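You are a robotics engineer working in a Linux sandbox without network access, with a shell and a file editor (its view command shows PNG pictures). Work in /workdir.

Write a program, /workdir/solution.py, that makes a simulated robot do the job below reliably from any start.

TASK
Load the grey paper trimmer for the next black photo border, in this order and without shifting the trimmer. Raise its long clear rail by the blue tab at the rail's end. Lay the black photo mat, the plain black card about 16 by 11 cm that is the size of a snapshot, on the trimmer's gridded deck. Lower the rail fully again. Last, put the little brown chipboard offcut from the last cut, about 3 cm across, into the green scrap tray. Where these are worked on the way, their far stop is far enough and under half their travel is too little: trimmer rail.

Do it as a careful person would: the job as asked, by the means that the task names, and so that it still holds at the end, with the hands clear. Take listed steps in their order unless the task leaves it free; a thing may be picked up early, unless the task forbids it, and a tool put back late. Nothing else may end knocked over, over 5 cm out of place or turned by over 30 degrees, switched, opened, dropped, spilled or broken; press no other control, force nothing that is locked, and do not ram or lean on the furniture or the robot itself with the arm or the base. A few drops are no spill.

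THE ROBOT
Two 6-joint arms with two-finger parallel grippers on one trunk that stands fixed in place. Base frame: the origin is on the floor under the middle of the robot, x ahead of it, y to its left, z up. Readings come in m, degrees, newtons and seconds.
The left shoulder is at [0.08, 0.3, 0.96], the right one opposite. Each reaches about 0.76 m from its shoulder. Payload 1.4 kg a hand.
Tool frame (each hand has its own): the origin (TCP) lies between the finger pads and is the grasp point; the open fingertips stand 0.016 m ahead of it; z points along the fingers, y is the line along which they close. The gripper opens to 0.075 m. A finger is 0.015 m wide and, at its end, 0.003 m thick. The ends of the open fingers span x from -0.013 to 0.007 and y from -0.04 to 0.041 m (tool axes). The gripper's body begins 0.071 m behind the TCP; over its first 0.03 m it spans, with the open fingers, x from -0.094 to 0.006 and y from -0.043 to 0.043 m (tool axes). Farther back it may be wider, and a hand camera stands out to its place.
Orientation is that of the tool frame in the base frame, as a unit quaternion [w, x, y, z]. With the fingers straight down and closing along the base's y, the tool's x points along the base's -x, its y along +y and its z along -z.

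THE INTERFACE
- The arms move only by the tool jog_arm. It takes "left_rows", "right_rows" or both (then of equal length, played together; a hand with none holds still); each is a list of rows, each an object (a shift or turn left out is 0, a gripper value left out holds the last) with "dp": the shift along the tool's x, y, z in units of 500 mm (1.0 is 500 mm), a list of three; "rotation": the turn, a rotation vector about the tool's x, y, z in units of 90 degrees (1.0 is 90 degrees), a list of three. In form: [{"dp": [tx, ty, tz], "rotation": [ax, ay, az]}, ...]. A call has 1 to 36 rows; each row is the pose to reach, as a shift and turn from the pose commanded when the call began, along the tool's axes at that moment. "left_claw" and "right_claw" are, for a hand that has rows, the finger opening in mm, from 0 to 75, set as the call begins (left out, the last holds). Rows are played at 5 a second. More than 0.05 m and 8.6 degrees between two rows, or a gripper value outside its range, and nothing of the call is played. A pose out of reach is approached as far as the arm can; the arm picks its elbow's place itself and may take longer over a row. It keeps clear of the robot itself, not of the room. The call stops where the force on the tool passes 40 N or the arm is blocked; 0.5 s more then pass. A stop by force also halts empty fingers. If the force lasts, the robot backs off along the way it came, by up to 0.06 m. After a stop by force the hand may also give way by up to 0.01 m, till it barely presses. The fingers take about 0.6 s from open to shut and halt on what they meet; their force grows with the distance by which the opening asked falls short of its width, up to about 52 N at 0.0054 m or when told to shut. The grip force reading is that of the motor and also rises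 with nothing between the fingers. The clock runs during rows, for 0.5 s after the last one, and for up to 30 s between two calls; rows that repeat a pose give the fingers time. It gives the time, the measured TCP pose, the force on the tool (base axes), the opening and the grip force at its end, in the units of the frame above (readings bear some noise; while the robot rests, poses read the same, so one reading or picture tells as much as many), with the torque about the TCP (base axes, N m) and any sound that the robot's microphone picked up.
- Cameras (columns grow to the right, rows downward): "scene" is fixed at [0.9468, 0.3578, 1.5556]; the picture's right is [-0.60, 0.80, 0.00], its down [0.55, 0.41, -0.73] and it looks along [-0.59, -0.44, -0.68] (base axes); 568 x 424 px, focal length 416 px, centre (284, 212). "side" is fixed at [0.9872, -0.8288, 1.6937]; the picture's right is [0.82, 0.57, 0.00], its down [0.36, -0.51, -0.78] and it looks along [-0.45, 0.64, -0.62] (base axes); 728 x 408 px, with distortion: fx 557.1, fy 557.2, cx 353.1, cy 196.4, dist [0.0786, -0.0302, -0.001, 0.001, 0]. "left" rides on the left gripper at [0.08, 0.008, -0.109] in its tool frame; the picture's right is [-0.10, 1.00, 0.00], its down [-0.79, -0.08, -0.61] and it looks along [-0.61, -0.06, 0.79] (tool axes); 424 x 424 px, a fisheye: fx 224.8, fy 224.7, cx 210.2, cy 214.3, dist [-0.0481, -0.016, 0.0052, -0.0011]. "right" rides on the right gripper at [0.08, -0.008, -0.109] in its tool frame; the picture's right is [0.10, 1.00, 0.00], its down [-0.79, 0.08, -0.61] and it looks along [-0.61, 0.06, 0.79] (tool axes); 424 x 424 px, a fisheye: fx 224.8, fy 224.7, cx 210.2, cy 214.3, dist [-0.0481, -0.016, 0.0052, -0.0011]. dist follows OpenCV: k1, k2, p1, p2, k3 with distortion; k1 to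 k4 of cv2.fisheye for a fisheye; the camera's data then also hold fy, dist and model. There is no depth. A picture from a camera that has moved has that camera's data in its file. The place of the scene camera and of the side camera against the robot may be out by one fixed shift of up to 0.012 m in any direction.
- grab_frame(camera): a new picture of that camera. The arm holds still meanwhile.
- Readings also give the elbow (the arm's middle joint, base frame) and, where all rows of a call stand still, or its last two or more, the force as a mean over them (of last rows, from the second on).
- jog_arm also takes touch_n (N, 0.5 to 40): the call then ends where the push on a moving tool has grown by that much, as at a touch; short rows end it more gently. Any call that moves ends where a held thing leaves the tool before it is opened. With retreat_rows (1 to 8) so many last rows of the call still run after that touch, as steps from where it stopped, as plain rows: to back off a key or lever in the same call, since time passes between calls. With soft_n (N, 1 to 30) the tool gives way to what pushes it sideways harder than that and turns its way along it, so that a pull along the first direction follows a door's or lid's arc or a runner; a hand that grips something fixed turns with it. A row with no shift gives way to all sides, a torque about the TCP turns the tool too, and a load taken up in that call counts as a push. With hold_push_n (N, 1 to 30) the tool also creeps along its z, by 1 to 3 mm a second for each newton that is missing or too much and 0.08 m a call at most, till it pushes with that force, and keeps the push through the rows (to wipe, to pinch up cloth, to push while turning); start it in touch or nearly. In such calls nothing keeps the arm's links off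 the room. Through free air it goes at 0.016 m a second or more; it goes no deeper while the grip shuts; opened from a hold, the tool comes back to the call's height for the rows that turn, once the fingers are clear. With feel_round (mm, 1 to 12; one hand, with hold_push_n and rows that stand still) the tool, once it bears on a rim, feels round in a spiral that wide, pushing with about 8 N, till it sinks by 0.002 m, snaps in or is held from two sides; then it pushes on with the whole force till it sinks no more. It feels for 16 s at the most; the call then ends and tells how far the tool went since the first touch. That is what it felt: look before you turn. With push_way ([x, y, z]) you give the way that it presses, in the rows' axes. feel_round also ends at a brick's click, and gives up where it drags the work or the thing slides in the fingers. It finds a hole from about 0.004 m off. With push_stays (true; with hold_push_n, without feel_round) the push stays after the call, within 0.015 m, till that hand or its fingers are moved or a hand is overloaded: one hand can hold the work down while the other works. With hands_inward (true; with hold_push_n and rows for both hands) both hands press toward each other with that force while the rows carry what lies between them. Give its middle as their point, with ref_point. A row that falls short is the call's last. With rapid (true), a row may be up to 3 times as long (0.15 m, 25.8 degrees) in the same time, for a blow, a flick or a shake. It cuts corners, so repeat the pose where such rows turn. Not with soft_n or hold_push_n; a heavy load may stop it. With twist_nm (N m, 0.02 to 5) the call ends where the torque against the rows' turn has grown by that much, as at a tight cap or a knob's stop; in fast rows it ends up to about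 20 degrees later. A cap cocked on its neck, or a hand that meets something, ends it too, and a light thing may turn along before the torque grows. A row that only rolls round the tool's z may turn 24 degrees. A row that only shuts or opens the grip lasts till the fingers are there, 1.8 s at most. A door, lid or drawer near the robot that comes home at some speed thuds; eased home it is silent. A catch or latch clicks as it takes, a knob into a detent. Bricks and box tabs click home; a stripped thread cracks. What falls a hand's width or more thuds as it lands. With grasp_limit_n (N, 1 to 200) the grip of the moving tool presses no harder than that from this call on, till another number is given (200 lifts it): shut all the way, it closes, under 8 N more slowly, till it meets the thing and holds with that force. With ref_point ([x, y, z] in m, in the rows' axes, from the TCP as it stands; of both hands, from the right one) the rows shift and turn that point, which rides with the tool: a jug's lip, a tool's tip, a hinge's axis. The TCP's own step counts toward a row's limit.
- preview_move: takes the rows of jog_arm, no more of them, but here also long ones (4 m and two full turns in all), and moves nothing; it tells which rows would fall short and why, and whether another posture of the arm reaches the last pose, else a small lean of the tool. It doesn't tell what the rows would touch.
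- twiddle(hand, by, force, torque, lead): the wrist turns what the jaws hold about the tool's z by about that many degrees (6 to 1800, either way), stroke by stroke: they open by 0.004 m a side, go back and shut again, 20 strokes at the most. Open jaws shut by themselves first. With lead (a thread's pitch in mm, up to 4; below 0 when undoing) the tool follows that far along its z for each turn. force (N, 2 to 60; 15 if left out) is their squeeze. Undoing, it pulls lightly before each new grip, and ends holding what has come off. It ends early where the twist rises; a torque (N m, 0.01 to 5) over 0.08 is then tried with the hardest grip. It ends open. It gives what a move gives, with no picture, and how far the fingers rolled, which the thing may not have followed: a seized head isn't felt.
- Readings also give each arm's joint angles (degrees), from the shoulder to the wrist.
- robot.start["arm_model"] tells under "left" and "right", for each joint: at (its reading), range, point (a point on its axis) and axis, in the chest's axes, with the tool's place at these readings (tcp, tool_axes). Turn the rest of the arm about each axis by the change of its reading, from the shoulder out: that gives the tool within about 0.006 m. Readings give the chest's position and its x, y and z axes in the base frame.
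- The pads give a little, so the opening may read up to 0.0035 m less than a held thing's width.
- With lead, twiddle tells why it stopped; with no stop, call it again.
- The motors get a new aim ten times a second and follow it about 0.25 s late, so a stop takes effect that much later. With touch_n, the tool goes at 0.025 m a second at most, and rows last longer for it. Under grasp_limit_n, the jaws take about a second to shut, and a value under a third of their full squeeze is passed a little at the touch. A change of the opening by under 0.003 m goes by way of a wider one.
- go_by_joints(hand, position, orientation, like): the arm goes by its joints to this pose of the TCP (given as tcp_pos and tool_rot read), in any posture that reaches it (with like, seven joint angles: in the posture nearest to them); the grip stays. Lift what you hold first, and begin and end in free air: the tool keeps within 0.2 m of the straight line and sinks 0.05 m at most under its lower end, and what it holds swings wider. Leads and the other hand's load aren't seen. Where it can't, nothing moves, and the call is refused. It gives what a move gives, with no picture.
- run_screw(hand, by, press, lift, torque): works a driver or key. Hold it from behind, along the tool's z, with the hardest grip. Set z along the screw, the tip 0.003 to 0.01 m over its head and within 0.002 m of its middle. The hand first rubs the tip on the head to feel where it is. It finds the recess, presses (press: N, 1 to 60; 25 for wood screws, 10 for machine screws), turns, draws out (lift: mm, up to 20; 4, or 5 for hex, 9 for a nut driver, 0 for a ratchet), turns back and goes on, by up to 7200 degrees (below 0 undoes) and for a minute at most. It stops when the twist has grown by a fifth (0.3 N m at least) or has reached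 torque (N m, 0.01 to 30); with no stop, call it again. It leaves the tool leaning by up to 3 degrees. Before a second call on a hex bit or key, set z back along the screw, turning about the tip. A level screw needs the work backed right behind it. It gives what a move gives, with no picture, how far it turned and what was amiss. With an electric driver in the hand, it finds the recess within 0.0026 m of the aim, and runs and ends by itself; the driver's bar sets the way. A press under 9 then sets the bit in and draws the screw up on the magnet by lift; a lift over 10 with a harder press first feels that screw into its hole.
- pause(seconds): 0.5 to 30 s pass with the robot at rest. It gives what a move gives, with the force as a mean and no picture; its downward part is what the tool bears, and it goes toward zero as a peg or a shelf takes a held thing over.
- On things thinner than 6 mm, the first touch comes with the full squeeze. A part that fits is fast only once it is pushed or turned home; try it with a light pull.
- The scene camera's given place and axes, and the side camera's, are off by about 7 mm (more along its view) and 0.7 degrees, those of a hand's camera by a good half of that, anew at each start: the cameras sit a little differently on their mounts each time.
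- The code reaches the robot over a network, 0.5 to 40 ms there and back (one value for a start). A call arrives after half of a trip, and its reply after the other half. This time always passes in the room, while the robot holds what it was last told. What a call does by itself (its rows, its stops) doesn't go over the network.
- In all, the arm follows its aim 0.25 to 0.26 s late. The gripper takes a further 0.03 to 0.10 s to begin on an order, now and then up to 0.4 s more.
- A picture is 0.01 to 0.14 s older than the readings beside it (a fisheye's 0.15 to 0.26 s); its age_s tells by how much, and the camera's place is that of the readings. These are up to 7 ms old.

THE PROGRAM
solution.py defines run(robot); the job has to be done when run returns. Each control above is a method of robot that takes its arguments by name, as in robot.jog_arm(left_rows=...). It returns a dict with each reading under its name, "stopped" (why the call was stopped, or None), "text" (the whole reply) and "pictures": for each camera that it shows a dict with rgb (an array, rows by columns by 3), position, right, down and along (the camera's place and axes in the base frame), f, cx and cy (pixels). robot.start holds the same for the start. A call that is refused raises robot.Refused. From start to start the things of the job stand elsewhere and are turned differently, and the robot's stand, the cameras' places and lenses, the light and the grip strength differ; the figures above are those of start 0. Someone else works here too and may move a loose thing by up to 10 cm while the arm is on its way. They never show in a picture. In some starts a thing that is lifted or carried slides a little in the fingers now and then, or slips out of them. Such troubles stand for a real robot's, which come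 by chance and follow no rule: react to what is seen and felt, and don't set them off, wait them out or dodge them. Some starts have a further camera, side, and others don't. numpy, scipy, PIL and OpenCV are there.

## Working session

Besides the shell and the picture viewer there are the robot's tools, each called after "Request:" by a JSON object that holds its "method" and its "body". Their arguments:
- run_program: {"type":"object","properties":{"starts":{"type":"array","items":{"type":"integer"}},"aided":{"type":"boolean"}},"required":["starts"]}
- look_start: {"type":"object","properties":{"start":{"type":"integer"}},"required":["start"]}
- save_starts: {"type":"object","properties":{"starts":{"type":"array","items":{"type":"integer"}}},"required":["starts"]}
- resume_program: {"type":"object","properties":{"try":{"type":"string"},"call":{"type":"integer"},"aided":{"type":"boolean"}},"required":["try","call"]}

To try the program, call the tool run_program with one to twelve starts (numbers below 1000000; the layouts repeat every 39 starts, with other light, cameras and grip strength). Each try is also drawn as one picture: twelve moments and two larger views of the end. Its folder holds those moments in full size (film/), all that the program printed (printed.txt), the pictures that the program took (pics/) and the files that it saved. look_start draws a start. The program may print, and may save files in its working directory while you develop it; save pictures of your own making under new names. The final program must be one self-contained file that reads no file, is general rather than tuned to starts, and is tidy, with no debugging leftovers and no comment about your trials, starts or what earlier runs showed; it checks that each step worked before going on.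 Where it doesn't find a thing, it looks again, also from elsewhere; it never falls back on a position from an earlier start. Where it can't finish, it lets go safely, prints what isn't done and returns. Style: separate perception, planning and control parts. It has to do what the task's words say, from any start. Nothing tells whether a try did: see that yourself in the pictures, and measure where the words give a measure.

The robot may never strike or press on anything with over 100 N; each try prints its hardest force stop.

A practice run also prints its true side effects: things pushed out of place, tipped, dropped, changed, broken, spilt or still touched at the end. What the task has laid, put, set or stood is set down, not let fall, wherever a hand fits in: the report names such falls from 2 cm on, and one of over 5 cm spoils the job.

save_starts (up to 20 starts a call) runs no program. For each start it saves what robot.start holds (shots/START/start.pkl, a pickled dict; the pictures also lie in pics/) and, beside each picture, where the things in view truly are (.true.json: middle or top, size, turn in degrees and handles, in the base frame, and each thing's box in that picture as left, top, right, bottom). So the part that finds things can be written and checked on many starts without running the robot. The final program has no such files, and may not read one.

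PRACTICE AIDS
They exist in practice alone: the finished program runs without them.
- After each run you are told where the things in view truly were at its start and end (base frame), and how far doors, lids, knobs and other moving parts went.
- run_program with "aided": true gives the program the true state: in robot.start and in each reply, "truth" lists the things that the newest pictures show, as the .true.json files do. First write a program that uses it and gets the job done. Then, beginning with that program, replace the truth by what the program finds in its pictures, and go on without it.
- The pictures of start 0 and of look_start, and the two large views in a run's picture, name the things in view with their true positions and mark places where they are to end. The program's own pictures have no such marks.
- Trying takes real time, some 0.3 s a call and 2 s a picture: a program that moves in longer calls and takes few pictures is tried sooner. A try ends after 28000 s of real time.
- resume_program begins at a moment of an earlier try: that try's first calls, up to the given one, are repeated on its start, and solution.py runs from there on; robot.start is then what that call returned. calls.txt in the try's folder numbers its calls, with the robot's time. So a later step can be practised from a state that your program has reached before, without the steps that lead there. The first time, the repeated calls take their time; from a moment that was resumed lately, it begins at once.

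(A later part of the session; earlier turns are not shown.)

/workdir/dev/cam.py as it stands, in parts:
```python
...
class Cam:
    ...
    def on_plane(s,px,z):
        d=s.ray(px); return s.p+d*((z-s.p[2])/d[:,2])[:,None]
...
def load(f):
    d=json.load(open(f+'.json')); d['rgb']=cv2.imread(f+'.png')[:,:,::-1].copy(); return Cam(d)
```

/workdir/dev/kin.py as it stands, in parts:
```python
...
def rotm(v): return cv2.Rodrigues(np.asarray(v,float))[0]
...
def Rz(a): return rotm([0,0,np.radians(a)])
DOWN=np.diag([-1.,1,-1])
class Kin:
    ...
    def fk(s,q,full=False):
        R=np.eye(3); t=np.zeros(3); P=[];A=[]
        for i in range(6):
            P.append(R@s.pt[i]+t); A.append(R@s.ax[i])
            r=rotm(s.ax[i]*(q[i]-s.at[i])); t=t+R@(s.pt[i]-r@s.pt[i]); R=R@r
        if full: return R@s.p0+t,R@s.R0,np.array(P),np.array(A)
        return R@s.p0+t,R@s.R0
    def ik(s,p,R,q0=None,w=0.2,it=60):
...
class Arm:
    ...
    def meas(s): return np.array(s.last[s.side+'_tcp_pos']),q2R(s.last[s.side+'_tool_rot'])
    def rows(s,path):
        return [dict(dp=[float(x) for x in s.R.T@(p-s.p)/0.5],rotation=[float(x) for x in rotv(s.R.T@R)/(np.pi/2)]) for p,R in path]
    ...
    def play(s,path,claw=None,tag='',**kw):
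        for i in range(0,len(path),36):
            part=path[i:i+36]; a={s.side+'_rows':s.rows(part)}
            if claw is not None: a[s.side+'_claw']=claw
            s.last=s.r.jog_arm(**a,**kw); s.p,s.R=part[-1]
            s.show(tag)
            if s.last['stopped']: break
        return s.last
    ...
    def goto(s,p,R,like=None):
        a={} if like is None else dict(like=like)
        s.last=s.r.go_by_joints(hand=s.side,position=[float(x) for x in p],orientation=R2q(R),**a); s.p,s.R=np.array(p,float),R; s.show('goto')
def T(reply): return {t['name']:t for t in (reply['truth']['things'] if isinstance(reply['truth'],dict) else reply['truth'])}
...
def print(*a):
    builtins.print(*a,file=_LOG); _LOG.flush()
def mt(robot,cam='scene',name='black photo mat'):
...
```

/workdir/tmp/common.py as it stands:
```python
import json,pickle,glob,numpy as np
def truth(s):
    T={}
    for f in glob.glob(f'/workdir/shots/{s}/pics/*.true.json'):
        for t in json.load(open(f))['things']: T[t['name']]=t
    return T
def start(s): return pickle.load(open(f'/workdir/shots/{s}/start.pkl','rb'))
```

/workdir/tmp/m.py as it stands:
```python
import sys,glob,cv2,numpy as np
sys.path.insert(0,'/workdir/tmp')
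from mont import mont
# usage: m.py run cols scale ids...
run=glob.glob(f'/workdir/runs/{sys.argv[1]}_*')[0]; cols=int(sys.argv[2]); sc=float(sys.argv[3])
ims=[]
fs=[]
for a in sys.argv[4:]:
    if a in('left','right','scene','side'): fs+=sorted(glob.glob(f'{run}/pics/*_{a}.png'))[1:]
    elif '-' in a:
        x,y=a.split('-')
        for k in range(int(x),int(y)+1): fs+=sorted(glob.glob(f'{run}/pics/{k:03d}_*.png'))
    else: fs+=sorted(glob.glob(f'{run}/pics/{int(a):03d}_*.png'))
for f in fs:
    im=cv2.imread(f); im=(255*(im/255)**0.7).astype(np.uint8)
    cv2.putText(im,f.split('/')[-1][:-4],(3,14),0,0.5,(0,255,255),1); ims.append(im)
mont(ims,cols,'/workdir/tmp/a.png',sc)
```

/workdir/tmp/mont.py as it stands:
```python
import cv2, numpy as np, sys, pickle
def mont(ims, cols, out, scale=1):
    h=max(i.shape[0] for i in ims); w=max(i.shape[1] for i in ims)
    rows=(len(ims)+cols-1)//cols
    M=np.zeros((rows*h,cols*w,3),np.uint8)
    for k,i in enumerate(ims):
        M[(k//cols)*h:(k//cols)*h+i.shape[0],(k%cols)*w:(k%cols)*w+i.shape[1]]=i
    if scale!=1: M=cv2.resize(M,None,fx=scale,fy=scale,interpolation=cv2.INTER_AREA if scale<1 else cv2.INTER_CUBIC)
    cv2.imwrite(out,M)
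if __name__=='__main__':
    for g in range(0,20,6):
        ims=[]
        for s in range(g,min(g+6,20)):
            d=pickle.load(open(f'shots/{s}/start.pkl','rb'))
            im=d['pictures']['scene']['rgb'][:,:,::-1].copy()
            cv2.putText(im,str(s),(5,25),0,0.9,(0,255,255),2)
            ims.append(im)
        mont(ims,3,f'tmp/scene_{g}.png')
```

```bash
cd /workdir; cat runs/005*/log.txt; python3 tmp/m.py 005 4 0.9 left
```

```text
=== F 10 [-0.70710678  0.70710678 -0.        ]
   MAT [0.417, 0.092, 0.762] 0.764 1.0 [0.76, 0.76, 0.76, 0.76]
goto t 1.2 cmd [0.417 0.092 0.83 ] err mm [-1.   0.6  3.5] deg [-0.3 -0.2 -0.2] F [-4.6, 1.8, 1.6] w 0.0749 0.1 
 t 4.1 cmd [0.417 0.092 0.775] err mm [ 3.1 -1.8  5.7] deg [-0.5 -0.6 -0.3] F [0.4, -0.4, 1.6] w 0.0749 0.2 
 t 6.6 cmd [0.417 0.092 0.775] err mm [ 5.5 -5.9  2. ] deg [-1.6 -1.3 -0.3] F [-2.7, 2.4, 9.3] w 0.0749 0.1 
   MAT [0.42, 0.088, 0.761] 0.762 1.0 [0.76, 0.76, 0.761, 0.76]
 t 9.5 cmd [0.417 0.092 0.775] err mm [ 8.  -8.2  1.2] deg [-2.3 -1.7 -0.3] F [-3.4, 1.5, 13.1] w 0.0396 0.0 
   MAT [0.419, 0.089, 0.761] 0.761 1.0 [0.76, 0.76, 0.761, 0.76]
 t 12.0 cmd [0.417 0.092 0.775] err mm [  9.8 -10.4   1.7] deg [-2.9 -1.6 -0.1] F [-1.1, 0.2, 12.7] w 0.0202 0.1 
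   MAT [0.421, 0.088, 0.761] 0.762 1.0 [0.76, 0.76, 0.761, 0.76]
 t 14.9 cmd [0.417 0.092 0.895] err mm [ -1.9   0.3 -38.4] deg [-0.   1.   0.2] F [5.5, -3.2, -2.1] w 0.0204 0.1 
   MAT [0.41, 0.098, 0.762] 0.764 1.0 [0.76, 0.76, 0.76, 0.76]
   MAT [0.41, 0.098, 0.762] 0.764 1.0 [0.76, 0.76, 0.76, 0.76]
 t 17.3 cmd [0.417  0.092  0.8144] err mm [  2.   -2.4 -24.7] deg [-0.7 -0.4  0.2] F [0.0, 1.6, 2.1] w 0.0204 0.1 
 t 19.2 cmd [0.417  0.092  0.8144] err mm [  1.5  -1.3 -26.7] deg [-0.7 -0.3  0.2] F [-1.5, 1.4, 1.0] w 0.0749 0.1 
   MAT [0.41, 0.098, 0.762] 0.764 1.0 [0.76, 0.76, 0.76, 0.76]
 t 20.7 cmd [0.417  0.092  0.9144] err mm [ -2.6   0.2 -38.9] deg [0.1 1.3 0.2] F [-1.9, 0.9, -3.3] w 0.0749 0.1 
=== F 20 [-0.70710678  0.70710678 -0.        ]
   MAT [0.41, 0.098, 0.762] 0.764 1.0 [0.76, 0.76, 0.76, 0.76]
goto t 21.6 cmd [0.41  0.098 0.83 ] err mm [ 2.2 -3.   4.6] deg [-0.8 -0.5  0.2] F [2.9, -1.7, 0.1] w 0.0749 0.0 
 t 24.5 cmd [0.41  0.098 0.775] err mm [ 2.5 -2.9  6.1] deg [-0.7 -0.4  0.2] F [-0.5, -0.1, 2.0] w 0.0749 0.0 
 t 26.8 cmd [0.41  0.098 0.775] err mm [ 5.7 -7.6  0.5] deg [-2.5 -0.8 -0.3] F [-5.6, 2.8, 16.5] w 0.0746 0.0 
   MAT [0.413, 0.094, 0.761] 0.762 1.0 [0.76, 0.76, 0.761, 0.76]
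 t 28.5 cmd [0.41  0.098 0.775] err mm [ 1.8 -8.   4.3] deg [-3.1  0.3 -0.2] F [0.9, 0.5, 2.0] w 0.0382 0.0 stopped in row 2 (left hand): the held thing left the tool; the commanded pose is now the measured one
   MAT [0.409, 0.094, 0.761] 0.762 1.0 [0.76, 0.76, 0.76, 0.76]
 t 30.7 cmd [0.41  0.098 0.775] err mm [ 7.6 -9.7  0.8] deg [-3.4 -0.9 -0.3] F [-6.4, 4.4, 15.8] w 0.0204 0.6 
   MAT [0.413, 0.093, 0.761] 0.762 1.0 [0.76, 0.76, 0.761, 0.76]
 t 33.6 cmd [0.41  0.098 0.895] err mm [  1.1  -3.8 -43.6] deg [-2.7  0.6 -0.3] F [0.0, -0.7, -1.6] w 0.0202 0.1 
   MAT [0.407, 0.096, 0.762] 0.764 1.0 [0.76, 0.76, 0.76, 0.76]
   MAT [0.407, 0.096, 0.762] 0.764 1.0 [0.76, 0.76, 0.76, 0.76]
 t 35.8 cmd [0.41   0.098  0.8196] err mm [  8.   -8.7 -30. ] deg [-3.4 -1.1 -0.4] F [0.4, 0.4, 1.8] w 0.0202 0.1 
 t 37.5 cmd [0.41   0.098  0.8196] err mm [  8.2  -8.8 -31.1] deg [-3.4 -1.1 -0.4] F [0.7, 0.2, 0.7] w 0.0749 0.1 
   MAT [0.407, 0.096, 0.762] 0.764 1.0 [0.76, 0.76, 0.76, 0.76]
 t 39.0 cmd [0.41   0.098  0.9196] err mm [  1.8  -3.7 -43.4] deg [-2.6  0.4 -0.4] F [-1.4, 0.1, -3.0] w 0.0749 0.1 
=== F 20 [0.70710678 0.70710678 0.        ]
   MAT [0.407, 0.096, 0.762] 0.764 1.0 [0.76, 0.76, 0.76, 0.76]
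goto t 40.2 cmd [0.407 0.096 0.83 ] err mm [-1.2  0.9  2.8] deg [-0.5  0.1  0.3] F [-0.4, 0.4, 0.5] w 0.0749 0.0 
 t 43.1 cmd [0.407 0.096 0.775] err mm [ 2.4 -1.3  6. ] deg [-0.9 -0.5  0.2] F [1.2, -0.1, 2.4] w 0.0749 0.0 
 t 45.5 cmd [0.407 0.096 0.775] err mm [ 3.3 -1.7 -1.3] deg [-0.6 -0.6  0.3] F [-4.1, 2.3, 17.3] w 0.0749 0.1 
   MAT [0.407, 0.096, 0.761] 0.761 1.0 [0.76, 0.76, 0.761, 0.76]
 t 48.0 cmd [0.407 0.096 0.775] err mm [ 4.2 -3.  -2. ] deg [-0.3 -0.6  0.2] F [-5.4, 2.2, 21.1] w 0.0403 5.4 
   MAT [0.412, 0.098, 0.768] 0.788 0.87 [0.76, 0.76, 0.76, 0.762]
 t 49.3 cmd [0.407 0.096 0.775] err mm [ 0.  -1.3  3. ] deg [ 0.2  0.3 -0.1] F [2.5, -1.2, 1.6] w 0.0202 0.8 stopped in row 2 (left hand): the held thing left the tool; the commanded pose is now the measured one
   MAT [0.404, 0.096, 0.767] 0.788 0.77 [0.76, 0.76, 0.76, 0.761]
 t 52.2 cmd [0.407 0.096 0.895] err mm [  1.4  -1.2 -11.9] deg [ 0.4  0.3 -0. ] F [-0.4, -0.2, -2.7] w 0.0202 0.0 
   MAT [0.404, 0.096, 0.771] 0.793 0.76 [0.76, 0.76, 0.76, 0.761]
   MAT [0.404, 0.096, 0.771] 0.793 0.76 [0.76, 0.76, 0.76, 0.761]
 t 55.0 cmd [0.407  0.096  0.7879] err mm [ 7.4 -5.7  3.9] deg [-0.6 -1.2 -0. ] F [-1.0, 1.5, 2.9] w 0.0202 0.1 
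 t 56.7 cmd [0.407  0.096  0.7879] err mm [ 6.4 -4.9  2.4] deg [-0.6 -1.1 -0. ] F [-0.4, 0.2, 1.7] w 0.0746 0.0 
   MAT [0.404, 0.096, 0.771] 0.793 0.76 [0.76, 0.76, 0.76, 0.761]
 t 58.2 cmd [0.407  0.096  0.8879] err mm [  0.2  -2.  -10.1] deg [ 0.4  0.3 -0. ] F [-4.6, 3.1, -2.4] w 0.0746 0.0 
```

View /workdir/tmp/a.png

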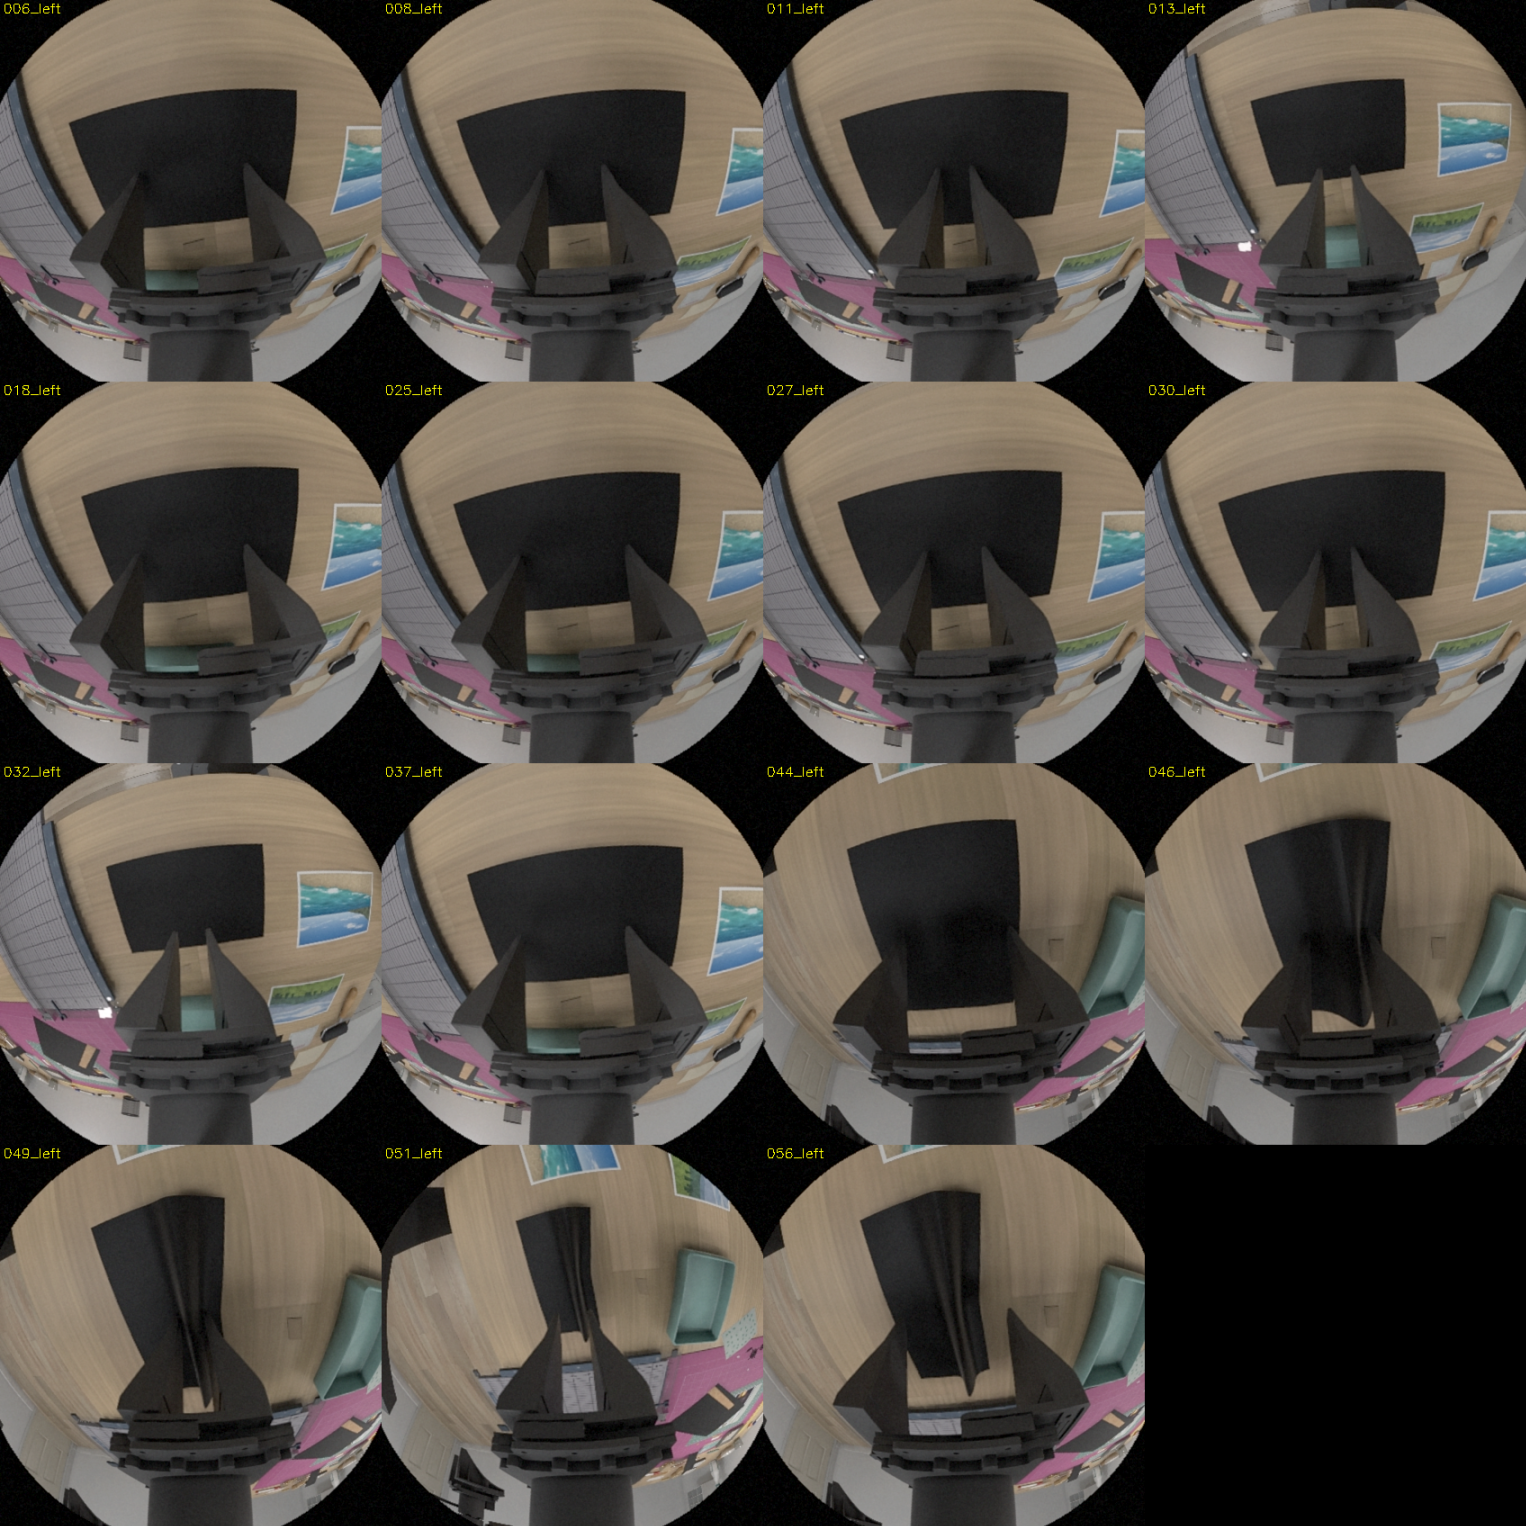

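```bash
cd /workdir; python3 - <<'E'
import sys; sys.path[:0]=['/workdir/tmp','/workdir/dev']
from common import *; from cam import *
import builtins
for s,px in [(6,[(322,127),(326,181),(2,190)]),(15,[(286,578-424),(305,633-424)]),(2,[(1595-1136,155),(1595-1136,197),(1293-1136,151)]),(4,[(1014-568,557-424),(1014-568,601-424),(714-568,581-424)])]:
    c=Cam(start(s)['pictures']['scene']); print(s,c.on_plane(px,0.893).round(3).tolist())
for s,px,y in [(6,(326,196),0),(15,(306,656-424),0),(4,(1010-568,624-424),0)]:
    c=Cam(start(s)['pictures']['scene']); print([c.on_plane([px],z).round(3).tolist() for z in (0.84,0.83,0.82)])
E
cat > dev/e3.py <<'E'
import pickle
def toolR(az,pitch,roll):
    """pitch: degrees below horizontal"""
    return Rz(az)@rotm([0,np.radians(pitch-90),0])@DOWN@Rz(roll)
def run(robot):
    t=T(robot.start)
    L=Arm(robot,'left'); Rr=Arm(robot,'right'); K=Kin(robot.start,'left')
    Rr.goto([0.2,-0.52,0.98],Rz(-55)@DOWN)
    yaw=t['trimmer deck']['yaw']; D=Rz(yaw); u,v,w=D.T; o=np.array(t['trimmer deck']['top'])
    rng=np.random.default_rng(1); log=[]
    st={'q':K.at.copy()}
    def rec(pic,tag):
        p,R=L.meas(); qj=np.radians(L.last['left_joint angles'])[K.J]
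        d=dict(tag=tag,qc=st['q'].copy(),qj=qj,p=p,R=R,F=L.last['left_force'],w=L.last['left_grip_width'])
        if pic: d['pic']=robot.grab_frame(camera='left')['pictures']['left']
        log.append(d)
    def goq(q,stepdeg=4,hold=1,**kw):
        q0=st['q']; n=int(np.ceil(max(np.abs(q-q0).max(),np.abs(q-q0).sum()/1.8)/np.radians(stepdeg)))+1
        path=[K.fk(q0+(q-q0)*k/n) for k in range(1,n+1)]+[K.fk(q)]*hold
        if len(path)<=36:
            pv=robot.preview_move(left_rows=L.rows(path))['text']
            if 'every' not in pv: print(pv); return False
        L.play(path,**kw); st['q']=q; return True
    L.goto(*K.fk(K.at+np.radians([0,-5,0,0,0,0]))); st['q']=K.at+np.radians([0,-5,0,0,0,0])
    n=0
    while n<36:
        p=o+D@np.array([rng.uniform(-0.33,0.03),rng.uniform(-0.15,0.15),rng.uniform(0.07,0.16)])
        az=np.degrees(np.arctan2(p[1]-0.3,p[0]-0.06))
        R=rotm(np.radians(rng.uniform(-20,40))*(Rz(az)[:,0]))@toolR(az+rng.uniform(-15,15),rng.uniform(40,95),rng.uniform(-90,90))
        q,e,a=K.ik(p,R)
        pts=p+np.array([[0.09,0,-0.125],[-0.094,0.06,-0.07],[-0.094,-0.06,-0.07]])@R.T
        if e>0.001 or a>0.5 or pts[:,2].min()<0.86 or pts[:,0].min()<0.2 or q[2]<np.radians(20) or abs(q[3])>np.radians(84) or np.abs(q-st['q']).max()>np.radians(70): continue
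        if min(K.fk(st['q']+(q-st['q'])*k)[0][2] for k in (.25,.5,.75))<0.835: continue
        if goq(q,hold=2,claw=[75,30,0][n%3],grasp_limit_n=15): rec(True,'big'); n+=1
    p=o+D@np.array([-0.2,0.05,0.1]); q,_,_=K.ik(p,toolR(-20,75,0)); goq(q,hold=2,claw=30); rec(True,'base')
    for j in range(6):
        for d in [4,3.5,3,2.5,2,1,0]:
            qq=q.copy(); qq[j]+=np.radians(d); goq(qq,hold=1); rec(d in(4,0),f'j{j}')
    pickle.dump(log,open('data.pkl','wb'))
E
cat dev/kin.py dev/e3.py > solution.py
```

```text
6 [[-0.053, 0.435, 0.893], [0.182, 0.427, 0.893], [0.194, -0.396, 0.893]]
15 [[-0.036, 0.428, 0.893], [0.197, 0.422, 0.893]]
2 [[-0.038, 0.434, 0.893], [0.161, 0.44, 0.893], [0.219, -0.379, 0.893]]
4 [[-0.124, 0.433, 0.893], [0.119, 0.426, 0.893], [0.231, -0.38, 0.893]]
[[[0.181, 0.43, 0.84]], [[0.171, 0.432, 0.83]], [[0.16, 0.433, 0.82]]]
[[[0.2, 0.425, 0.84]], [[0.186, 0.428, 0.83]], [[0.172, 0.431, 0.82]]]
[[[0.149, 0.427, 0.84]], [[0.135, 0.43, 0.83]], [[0.121, 0.433, 0.82]]]
```

Request:
{"method": "run_program", "body": {"starts": [13,2,11], "aided": true}}

```text
start 13: the program ran to its end; ended at 232 s after 209 calls; force stops 0; side effects: none; picture: runs/006_start13/film.png
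truly, at the start (base frame, m): trimmer rail middle [0.631, -0.037, 0.774], turned to -0.0 degrees (shut 0.0, open 100.0); black photo mat middle [0.453, 0.198, 0.762], its own corners [[0.358, 0.219, 0.76], [0.467, 0.102, 0.76], [0.547, 0.177, 0.76], [0.438, 0.294, 0.76]], 100% lying open; trimmer deck top [0.599, 0.009, 0.771], turned -45.0 degrees; chipboard offcut middle [0.65, 0.259, 0.761], turned 72.0 degrees; green scrap tray middle [0.601, 0.356, 0.775], turned 138.0 degrees; beach snapshot middle [0.318, 0.361, 0.762], its own corners [[0.227, 0.372, 0.76], [0.342, 0.272, 0.76], [0.409, 0.349, 0.76], [0.294, 0.449, 0.761]], 100% lying open; hills snapshot middle [0.463, 0.463, 0.762], its own corners [[0.375, 0.485, 0.76], [0.476, 0.373, 0.76], [0.552, 0.441, 0.76], [0.45, 0.554, 0.76]], 100% lying open; swing-out ruler middle [0.532, 0.098, 0.768], turned to 0.0 degrees (shut 0.0, open 90.0); rubber brayer middle [0.424, 0.601, 0.772], turned -42.0 degrees; journal card middle [0.548, 0.598, 0.761], its own corners [[0.486, 0.585, 0.76], [0.542, 0.534, 0.76], [0.61, 0.61, 0.76], [0.554, 0.661, 0.76]], 100% lying open; paper trimmer middle [0.598, 0.015, 0.77], turned -45.0 degrees; fern card middle [0.756, 0.331, 0.763], its own corners [[0.706, 0.291, 0.76], [0.779, 0.272, 0.763], [0.805, 0.37, 0.762], [0.732, 0.39, 0.76]], 100% lying open; rubber roller middle [0.474, 0.658, 0.776], turned to -0.1 degrees (shut 0.0, open 360.0); narrow black mat middle [0.633, 0.583, 0.761], its own corners [[0.551, 0.516, 0.76], [0.572, 0.497, 0.76], [0.715, 0.65, 0.76], [0.694, 0.67, 0.76]], 100% lying open; width stop middle [0.725, 0.117, 0.779], slid to 0.0 (shut 0.0, open 0.09); black feather die-cut middle [0.828, 0.334, 0.763], turned -25.0 degrees
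truly, at the end (base frame, m): trimmer rail middle [0.631, -0.037, 0.774], turned to -0.0 degrees (shut 0.0, open 100.0); black photo mat middle [0.453, 0.198, 0.762], its own corners [[0.358, 0.219, 0.76], [0.467, 0.102, 0.76], [0.547, 0.177, 0.76], [0.438, 0.294, 0.76]], 100% lying open; trimmer deck top [0.599, 0.009, 0.771], turned -45.0 degrees; chipboard offcut middle [0.65, 0.259, 0.761], turned 72.0 degrees; green scrap tray middle [0.601, 0.356, 0.775], turned 138.0 degrees; swing-out ruler middle [0.532, 0.098, 0.768], turned to 0.0 degrees (shut 0.0, open 90.0); paper trimmer middle [0.598, 0.015, 0.77], turned -45.0 degrees; width stop middle [0.725, 0.117, 0.779], slid to 0.0 (shut 0.0, open 0.09); beach snapshot middle [0.318, 0.361, 0.762], its own corners [[0.227, 0.372, 0.76], [0.342, 0.272, 0.76], [0.409, 0.349, 0.76], [0.294, 0.449, 0.761]], 100% lying open; hills snapshot middle [0.463, 0.463, 0.762], its own corners [[0.375, 0.485, 0.76], [0.476, 0.373, 0.76], [0.552, 0.441, 0.76], [0.45, 0.554, 0.76]], 100% lying open; fern card middle [0.756, 0.331, 0.763], its own corners [[0.706, 0.291, 0.76], [0.779, 0.272, 0.763], [0.805, 0.37, 0.762], [0.732, 0.39, 0.76]], 100% lying open; black feather die-cut middle [0.828, 0.334, 0.763], turned -25.0 degrees; black compass die-cut middle [0.862, 0.343, 0.763], turned -48.0 degrees; rubber brayer middle [0.424, 0.601, 0.772], turned -42.0 degrees; journal card middle [0.548, 0.598, 0.761], its own corners [[0.486, 0.585, 0.76], [0.542, 0.534, 0.76], [0.61, 0.61, 0.76], [0.554, 0.661, 0.76]], 100% lying open; narrow black mat middle [0.633, 0.583, 0.761], its own corners [[0.551, 0.516, 0.76], [0.572, 0.497, 0.76], [0.715, 0.65, 0.76], [0.694, 0.67, 0.76]], 100% lying open
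truly, parts that move: trimmer rail turns from 0 (shut) to 100 (open) degrees: -0 at the start, -0 to -0 on the way, -0 at the end; swing-out ruler turns from 0 (shut) to 90 (open) degrees: 0 at the start, 0 to 0 on the way, 0 at the end; rubber roller turns from 0 (shut) to 360 (open) degrees: -0.1 at the start, -0.1 to -0.1 on the way, -0.1 at the end; width stop slides from 0 (shut) to 90 (open) mm: 0 at the start, 0 to 0 on the way, 0 at the end

start 2: the program ran to its end; ended at 224 s after 209 calls; force stops 0; side effects: none; picture: runs/006_start2/film.png
truly, at the start (base frame, m): trimmer rail middle [0.56, -0.108, 0.774], turned to -0.0 degrees (shut 0.0, open 100.0); black photo mat middle [0.382, 0.127, 0.762], its own corners [[0.287, 0.148, 0.76], [0.396, 0.031, 0.76], [0.477, 0.106, 0.76], [0.368, 0.223, 0.76]], 100% lying open; trimmer deck top [0.528, -0.061, 0.771], turned -45.0 degrees; chipboard offcut middle [0.464, 0.249, 0.761], turned 11.0 degrees; green scrap tray middle [0.552, 0.361, 0.775], turned -128.0 degrees; hills snapshot middle [0.392, 0.392, 0.762], its own corners [[0.304, 0.415, 0.76], [0.405, 0.302, 0.76], [0.481, 0.37, 0.76], [0.38, 0.483, 0.76]], 100% lying open; beach snapshot middle [0.247, 0.29, 0.762], its own corners [[0.157, 0.301, 0.76], [0.271, 0.202, 0.76], [0.338, 0.279, 0.76], [0.224, 0.378, 0.761]], 100% lying open; rubber brayer middle [0.353, 0.531, 0.772], turned -42.0 degrees; journal card middle [0.477, 0.527, 0.761], its own corners [[0.415, 0.515, 0.76], [0.471, 0.464, 0.76], [0.54, 0.539, 0.76], [0.483, 0.59, 0.76]], 100% lying open; paper trimmer middle [0.528, -0.055, 0.77], turned -45.0 degrees; narrow black mat middle [0.562, 0.513, 0.761], its own corners [[0.48, 0.446, 0.76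], [0.501, 0.426, 0.76], [0.644, 0.579, 0.76], [0.623, 0.599, 0.76]], 100% lying open; swing-out ruler middle [0.461, 0.027, 0.768], turned to 0.0 degrees (shut 0.0, open 90.0); rubber roller middle [0.403, 0.587, 0.776], turned to -0.1 degrees (shut 0.0, open 360.0); fern card middle [0.685, 0.26, 0.763], its own corners [[0.635, 0.221, 0.76], [0.708, 0.201, 0.763], [0.735, 0.3, 0.762], [0.662, 0.319, 0.76]], 100% lying open; width stop middle [0.654, 0.046, 0.779], slid to 0.0 (shut 0.0, open 0.09); black feather die-cut middle [0.758, 0.263, 0.763], turned -25.0 degrees
truly, at the end (base frame, m): trimmer rail middle [0.56, -0.108, 0.774], turned to -0.0 degrees (shut 0.0, open 100.0); black photo mat middle [0.382, 0.127, 0.762], its own corners [[0.287, 0.148, 0.76], [0.396, 0.031, 0.76], [0.477, 0.106, 0.76], [0.368, 0.223, 0.76]], 100% lying open; trimmer deck top [0.528, -0.061, 0.771], turned -45.0 degrees; chipboard offcut middle [0.464, 0.249, 0.761], turned 11.0 degrees; green scrap tray middle [0.552, 0.361, 0.775], turned -128.0 degrees; swing-out ruler middle [0.461, 0.027, 0.768], turned to 0.0 degrees (shut 0.0, open 90.0); paper trimmer middle [0.528, -0.055, 0.77], turned -45.0 degrees; beach snapshot middle [0.247, 0.29, 0.762], its own corners [[0.157, 0.301, 0.76], [0.271, 0.202, 0.76], [0.338, 0.279, 0.76], [0.224, 0.378, 0.761]], 100% lying open; width stop middle [0.654, 0.046, 0.779], slid to 0.0 (shut 0.0, open 0.09); hills snapshot middle [0.392, 0.392, 0.762], its own corners [[0.304, 0.415, 0.76], [0.405, 0.302, 0.76], [0.481, 0.37, 0.76], [0.38, 0.483, 0.76]], 100% lying open; fern card middle [0.685, 0.26, 0.763], its own corners [[0.635, 0.221, 0.76], [0.708, 0.201, 0.763], [0.735, 0.3, 0.762], [0.662, 0.319, 0.76]], 100% lying open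; black feather die-cut middle [0.758, 0.263, 0.763], turned -25.0 degrees; rubber brayer middle [0.353, 0.531, 0.772], turned -42.0 degrees; black compass die-cut middle [0.791, 0.272, 0.763], turned -48.0 degrees; journal card middle [0.477, 0.527, 0.761], its own corners [[0.415, 0.515, 0.76], [0.471, 0.464, 0.76], [0.54, 0.539, 0.76], [0.483, 0.59, 0.76]], 100% lying open; narrow black mat middle [0.562, 0.513, 0.761], its own corners [[0.48, 0.446, 0.76], [0.501, 0.426, 0.76], [0.644, 0.579, 0.76], [0.623, 0.599, 0.76]], 100% lying open
truly, parts that move: trimmer rail turns from 0 (shut) to 100 (open) degrees: -0 at the start, -0 to -0 on the way, -0 at the end; swing-out ruler turns from 0 (shut) to 90 (open) degrees: 0 at the start, 0 to 0 on the way, 0 at the end; rubber roller turns from 0 (shut) to 360 (open) degrees: -0.1 at the start, -0.1 to -0.1 on the way, -0.1 at the end; width stop slides from 0 (shut) to 90 (open) mm: 0 at the start, 0 to 0 on the way, 0 at the end

start 11: the program ran to its end; ended at 230 s after 209 calls; force stops 0; side effects: none; picture: runs/006_start11/film.png
truly, at the start (base frame, m): trimmer rail middle [0.595, -0.072, 0.774], turned to -0.0 degrees (shut 0.0, open 100.0); black photo mat middle [0.417, 0.163, 0.762], its own corners [[0.323, 0.183, 0.76], [0.432, 0.067, 0.76], [0.512, 0.142, 0.76], [0.403, 0.258, 0.76]], 100% lying open; trimmer deck top [0.563, -0.026, 0.771], turned -45.0 degrees; chipboard offcut middle [0.446, 0.273, 0.761], turned -53.0 degrees; green scrap tray middle [0.574, 0.27, 0.775], turned -45.0 degrees; beach snapshot middle [0.283, 0.325, 0.762], its own corners [[0.192, 0.337, 0.76], [0.307, 0.237, 0.76], [0.374, 0.314, 0.76], [0.259, 0.414, 0.761]], 100% lying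 open; hills snapshot middle [0.428, 0.428, 0.762], its own corners [[0.339, 0.45, 0.76], [0.441, 0.337, 0.76], [0.516, 0.405, 0.76], [0.415, 0.518, 0.76]], 100% lying open; rubber brayer middle [0.388, 0.566, 0.772], turned -42.0 degrees; swing-out ruler middle [0.496, 0.062, 0.768], turned to 0.0 degrees (shut 0.0, open 90.0); journal card middle [0.513, 0.562, 0.761], its own corners [[0.45, 0.55, 0.76], [0.506, 0.499, 0.76], [0.575, 0.575, 0.76], [0.519, 0.625, 0.76]], 100% lying open; narrow black mat middle [0.597, 0.548, 0.761], its own corners [[0.515, 0.481, 0.76], [0.536, 0.461, 0.76], [0.68, 0.615, 0.76], [0.659, 0.635, 0.76]], 100% lying open; rubber roller middle [0.438, 0.622, 0.776], turned to -0.1 degrees (shut 0.0, open 360.0); fern card middle [0.72, 0.296, 0.763], its own corners [[0.671, 0.256, 0.76], [0.744, 0.236, 0.763], [0.77, 0.335, 0.762], [0.697, 0.355, 0.76]], 100% lying open; paper trimmer middle [0.563, -0.02, 0.77], turned -45.0 degrees; width stop middle [0.689, 0.081, 0.779], slid to 0.0 (shut 0.0, open 0.09); black feather die-cut middle [0.793, 0.298, 0.763], turned -25.0 degrees
truly, at the end (base frame, m): trimmer rail middle [0.595, -0.072, 0.774], turned to -0.0 degrees (shut 0.0, open 100.0); black photo mat middle [0.417, 0.163, 0.762], its own corners [[0.323, 0.183, 0.76], [0.432, 0.067, 0.76], [0.512, 0.142, 0.76], [0.403, 0.258, 0.76]], 100% lying open; trimmer deck top [0.563, -0.026, 0.771], turned -45.0 degrees; chipboard offcut middle [0.446, 0.273, 0.761], turned -53.0 degrees; green scrap tray middle [0.574, 0.27, 0.775], turned -45.0 degrees; swing-out ruler middle [0.496, 0.062, 0.768], turned to 0.0 degrees (shut 0.0, open 90.0); paper trimmer middle [0.563, -0.02, 0.77], turned -45.0 degrees; width stop middle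 [0.689, 0.081, 0.779], slid to 0.0 (shut 0.0, open 0.09); beach snapshot middle [0.283, 0.325, 0.762], its own corners [[0.192, 0.337, 0.76], [0.307, 0.237, 0.76], [0.374, 0.314, 0.76], [0.259, 0.414, 0.761]], 100% lying open; hills snapshot middle [0.428, 0.428, 0.762], its own corners [[0.339, 0.45, 0.76], [0.441, 0.337, 0.76], [0.516, 0.405, 0.76], [0.415, 0.518, 0.76]], 100% lying open; fern card middle [0.72, 0.296, 0.763], its own corners [[0.671, 0.256, 0.76], [0.744, 0.236, 0.763], [0.77, 0.335, 0.762], [0.697, 0.355, 0.76]], 100% lying open; black feather die-cut middle [0.793, 0.298, 0.763], turned -25.0 degrees; rubber brayer middle [0.388, 0.566, 0.772], turned -42.0 degrees; black compass die-cut middle [0.827, 0.308, 0.763], turned -48.0 degrees; journal card middle [0.513, 0.562, 0.761], its own corners [[0.45, 0.55, 0.76], [0.506, 0.499, 0.76], [0.575, 0.575, 0.76], [0.519, 0.625, 0.76]], 100% lying open; narrow black mat middle [0.597, 0.548, 0.761], its own corners [[0.515, 0.481, 0.76], [0.536, 0.461, 0.76], [0.68, 0.615, 0.76], [0.659, 0.635, 0.76]], 100% lying open
truly, parts that move: trimmer rail turns from 0 (shut) to 100 (open) degrees: -0 at the start, -0 to -0 on the way, -0 at the end; swing-out ruler turns from 0 (shut) to 90 (open) degrees: 0 at the start, 0 to 0 on the way, 0 at the end; rubber roller turns from 0 (shut) to 360 (open) degrees: -0.1 at the start, -0.1 to -0.1 on the way, -0.1 at the end; width stop slides from 0 (shut) to 90 (open) mm: 0 at the start, 0 to 0 on the way, 0 at the end
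```

```bash
cd /workdir; sed -i 's/^_LOG=open(.log.txt.,.w.)/_LOG=open("log.txt","w") if __name__!="kin" else None/; s/^    builtins.print(\*a,file=_LOG); _LOG.flush()/    builtins.print(*a,file=_LOG,flush=True)/' dev/kin.py; python3 - <<'E'
import sys; sys.path[:0]=['/workdir/tmp','/workdir/dev']
from common import *; from cam import *; from kin import *
np.set_printoptions(suppress=True,linewidth=200,precision=2)
for s in [13,2,11]:
    log=pickle.load(open(f'/workdir/runs/006_start{s}/data.pkl','rb')); K=Kin(start(s),'left')
    E=np.array([(K.fk(d['qj'])[0]-d['p'])*1e3 for d in log]); print(s,'fk err mm',E.std(0),np.abs(E).max(0))
    prev=None;out=[]
    for d in log:
        d['qm']=K.ik(d['p'],d['R'],d['qj'])[0]
        e=np.degrees(d['qm']-d['qc'])
        if prev is not None and d['tag']=='big': out.append(np.r_[e*np.sign(d['qc']-prev),e])
        prev=d['qc']
    out=np.array(out); print('lag mean',out.mean(0),'std',out.std(0)[:6])
    for j in range(6): print(j,np.array([np.degrees(d['qm']-d['qc'])[j] for d in log if d['tag']==f'j{j}']))
    d=log[0]; c=Cam(d['pic']); print('cam in tool',d['R'].T@(c.p-d['p'])*1e3,(d['R'].T@c.R).round(3).tolist(), c.f,c.c)
    if s==13:
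        c.p=d['R'].T@(c.p-d['p']); c.R=d['R'].T@c.R
        print(c.on_plane([(151,196),(269,186),(209,190)],0.016)*1e3)
        print(c.on_plane([(79,289),(157,325),(343,268),(354,289),(151,286),(268,285)],-0.06)*1e3)
E
```

```text
13 fk err mm [0.23 0.29 0.29] [0.58 0.75 0.65]
lag mean [-0.23 -0.71 -0.32 -0.33 -0.25 -0.3   0.01  0.06  0.15 -0.02 -0.05 -0.05] std [0.1  0.24 0.42 0.34 0.15 0.19]
0 [-0.22 -0.03  0.42  0.21  0.27  0.07  0.16]
1 [-0.8  -0.28  0.15  0.52  0.56  0.76  0.91]
2 [-0.33  0.24  0.59  0.61  0.34  0.08  0.33]
3 [ 0.06 -0.12 -0.13 -0.13 -0.25  0.43  0.27]
4 [-0.5  -0.11  0.42  0.22  0.38  0.21  0.27]
5 [-0.28  0.18  0.41  0.46  0.53  0.59  0.7 ]
cam in tool [  80.75    8.99 -110.22] [[-0.099, -0.788, -0.608], [0.995, -0.079, -0.059], [-0.002, -0.611, 0.791]] [224.8 224.7] [209.7 213.8]
[[  3.14 -39.    16.  ]
 [  3.12  41.31  16.  ]
 [  3.49   1.08  16.  ]]
[[  0.91 -65.31 -60.  ]
 [-34.1  -32.32 -60.  ]
 [  6.48  60.31 -60.  ]
 [-16.84  77.84 -60.  ]
 [  7.16 -22.52 -60.  ]
 [  3.07  25.37 -60.  ]]
2 fk err mm [0.22 0.21 0.27] [0.5  0.51 0.78]
lag mean [-0.19 -0.65 -0.43 -0.36 -0.25 -0.27  0.02 -0.11  0.11  0.1  -0.    0.01] std [0.1  0.17 0.23 0.27 0.2  0.15]
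0 [-0.3   0.09  0.05  0.23  0.18  0.12  0.19]
1 [-0.56 -0.08  0.46  0.93  0.68  0.85  0.62]
2 [ 0.05  0.4   0.46 -0.04  0.07  0.21  0.37]
3 [-0.33  0.11  0.48  0.12  0.52  0.6   0.97]
4 [-0.34  0.24  0.21  0.62  0.14  0.43  0.54]
5 [-0.34  0.09  0.33  0.34  0.24  0.36  0.59]
cam in tool [  80.73    9.21 -109.97] [[-0.097, -0.787, -0.61], [0.995, -0.077, -0.06], [0.0, -0.613, 0.79]] [224.8 224.7] [209.7 213.8]
11 fk err mm [0.25 0.26 0.28] [0.61 0.55 0.72]
lag mean [-0.16 -0.69 -0.37 -0.32 -0.4  -0.27  0.06  0.01  0.1   0.05  0.02  0.01] std [0.11 0.22 0.29 0.24 0.2  0.14]
0 [-0.17  0.05  0.22  0.1   0.28  0.22  0.14]
1 [-0.94 -0.47  0.06  0.57  0.8   0.86  0.94]
2 [0.24 0.37 0.87 0.8  0.52 0.52 0.62]
3 [-0.43 -0.09  0.4   0.14  0.39  0.22  0.27]
4 [-0.35  0.05  0.32  0.09  0.63  0.43  0.39]
5 [-0.32  0.18  0.38  0.39  0.56  0.86  0.22]
cam in tool [  79.08    8.22 -109.11] [[-0.095, -0.787, -0.61], [0.995, -0.075, -0.059], [0.001, -0.613, 0.79]] [224.8 224.7] [209.7 213.8]
```

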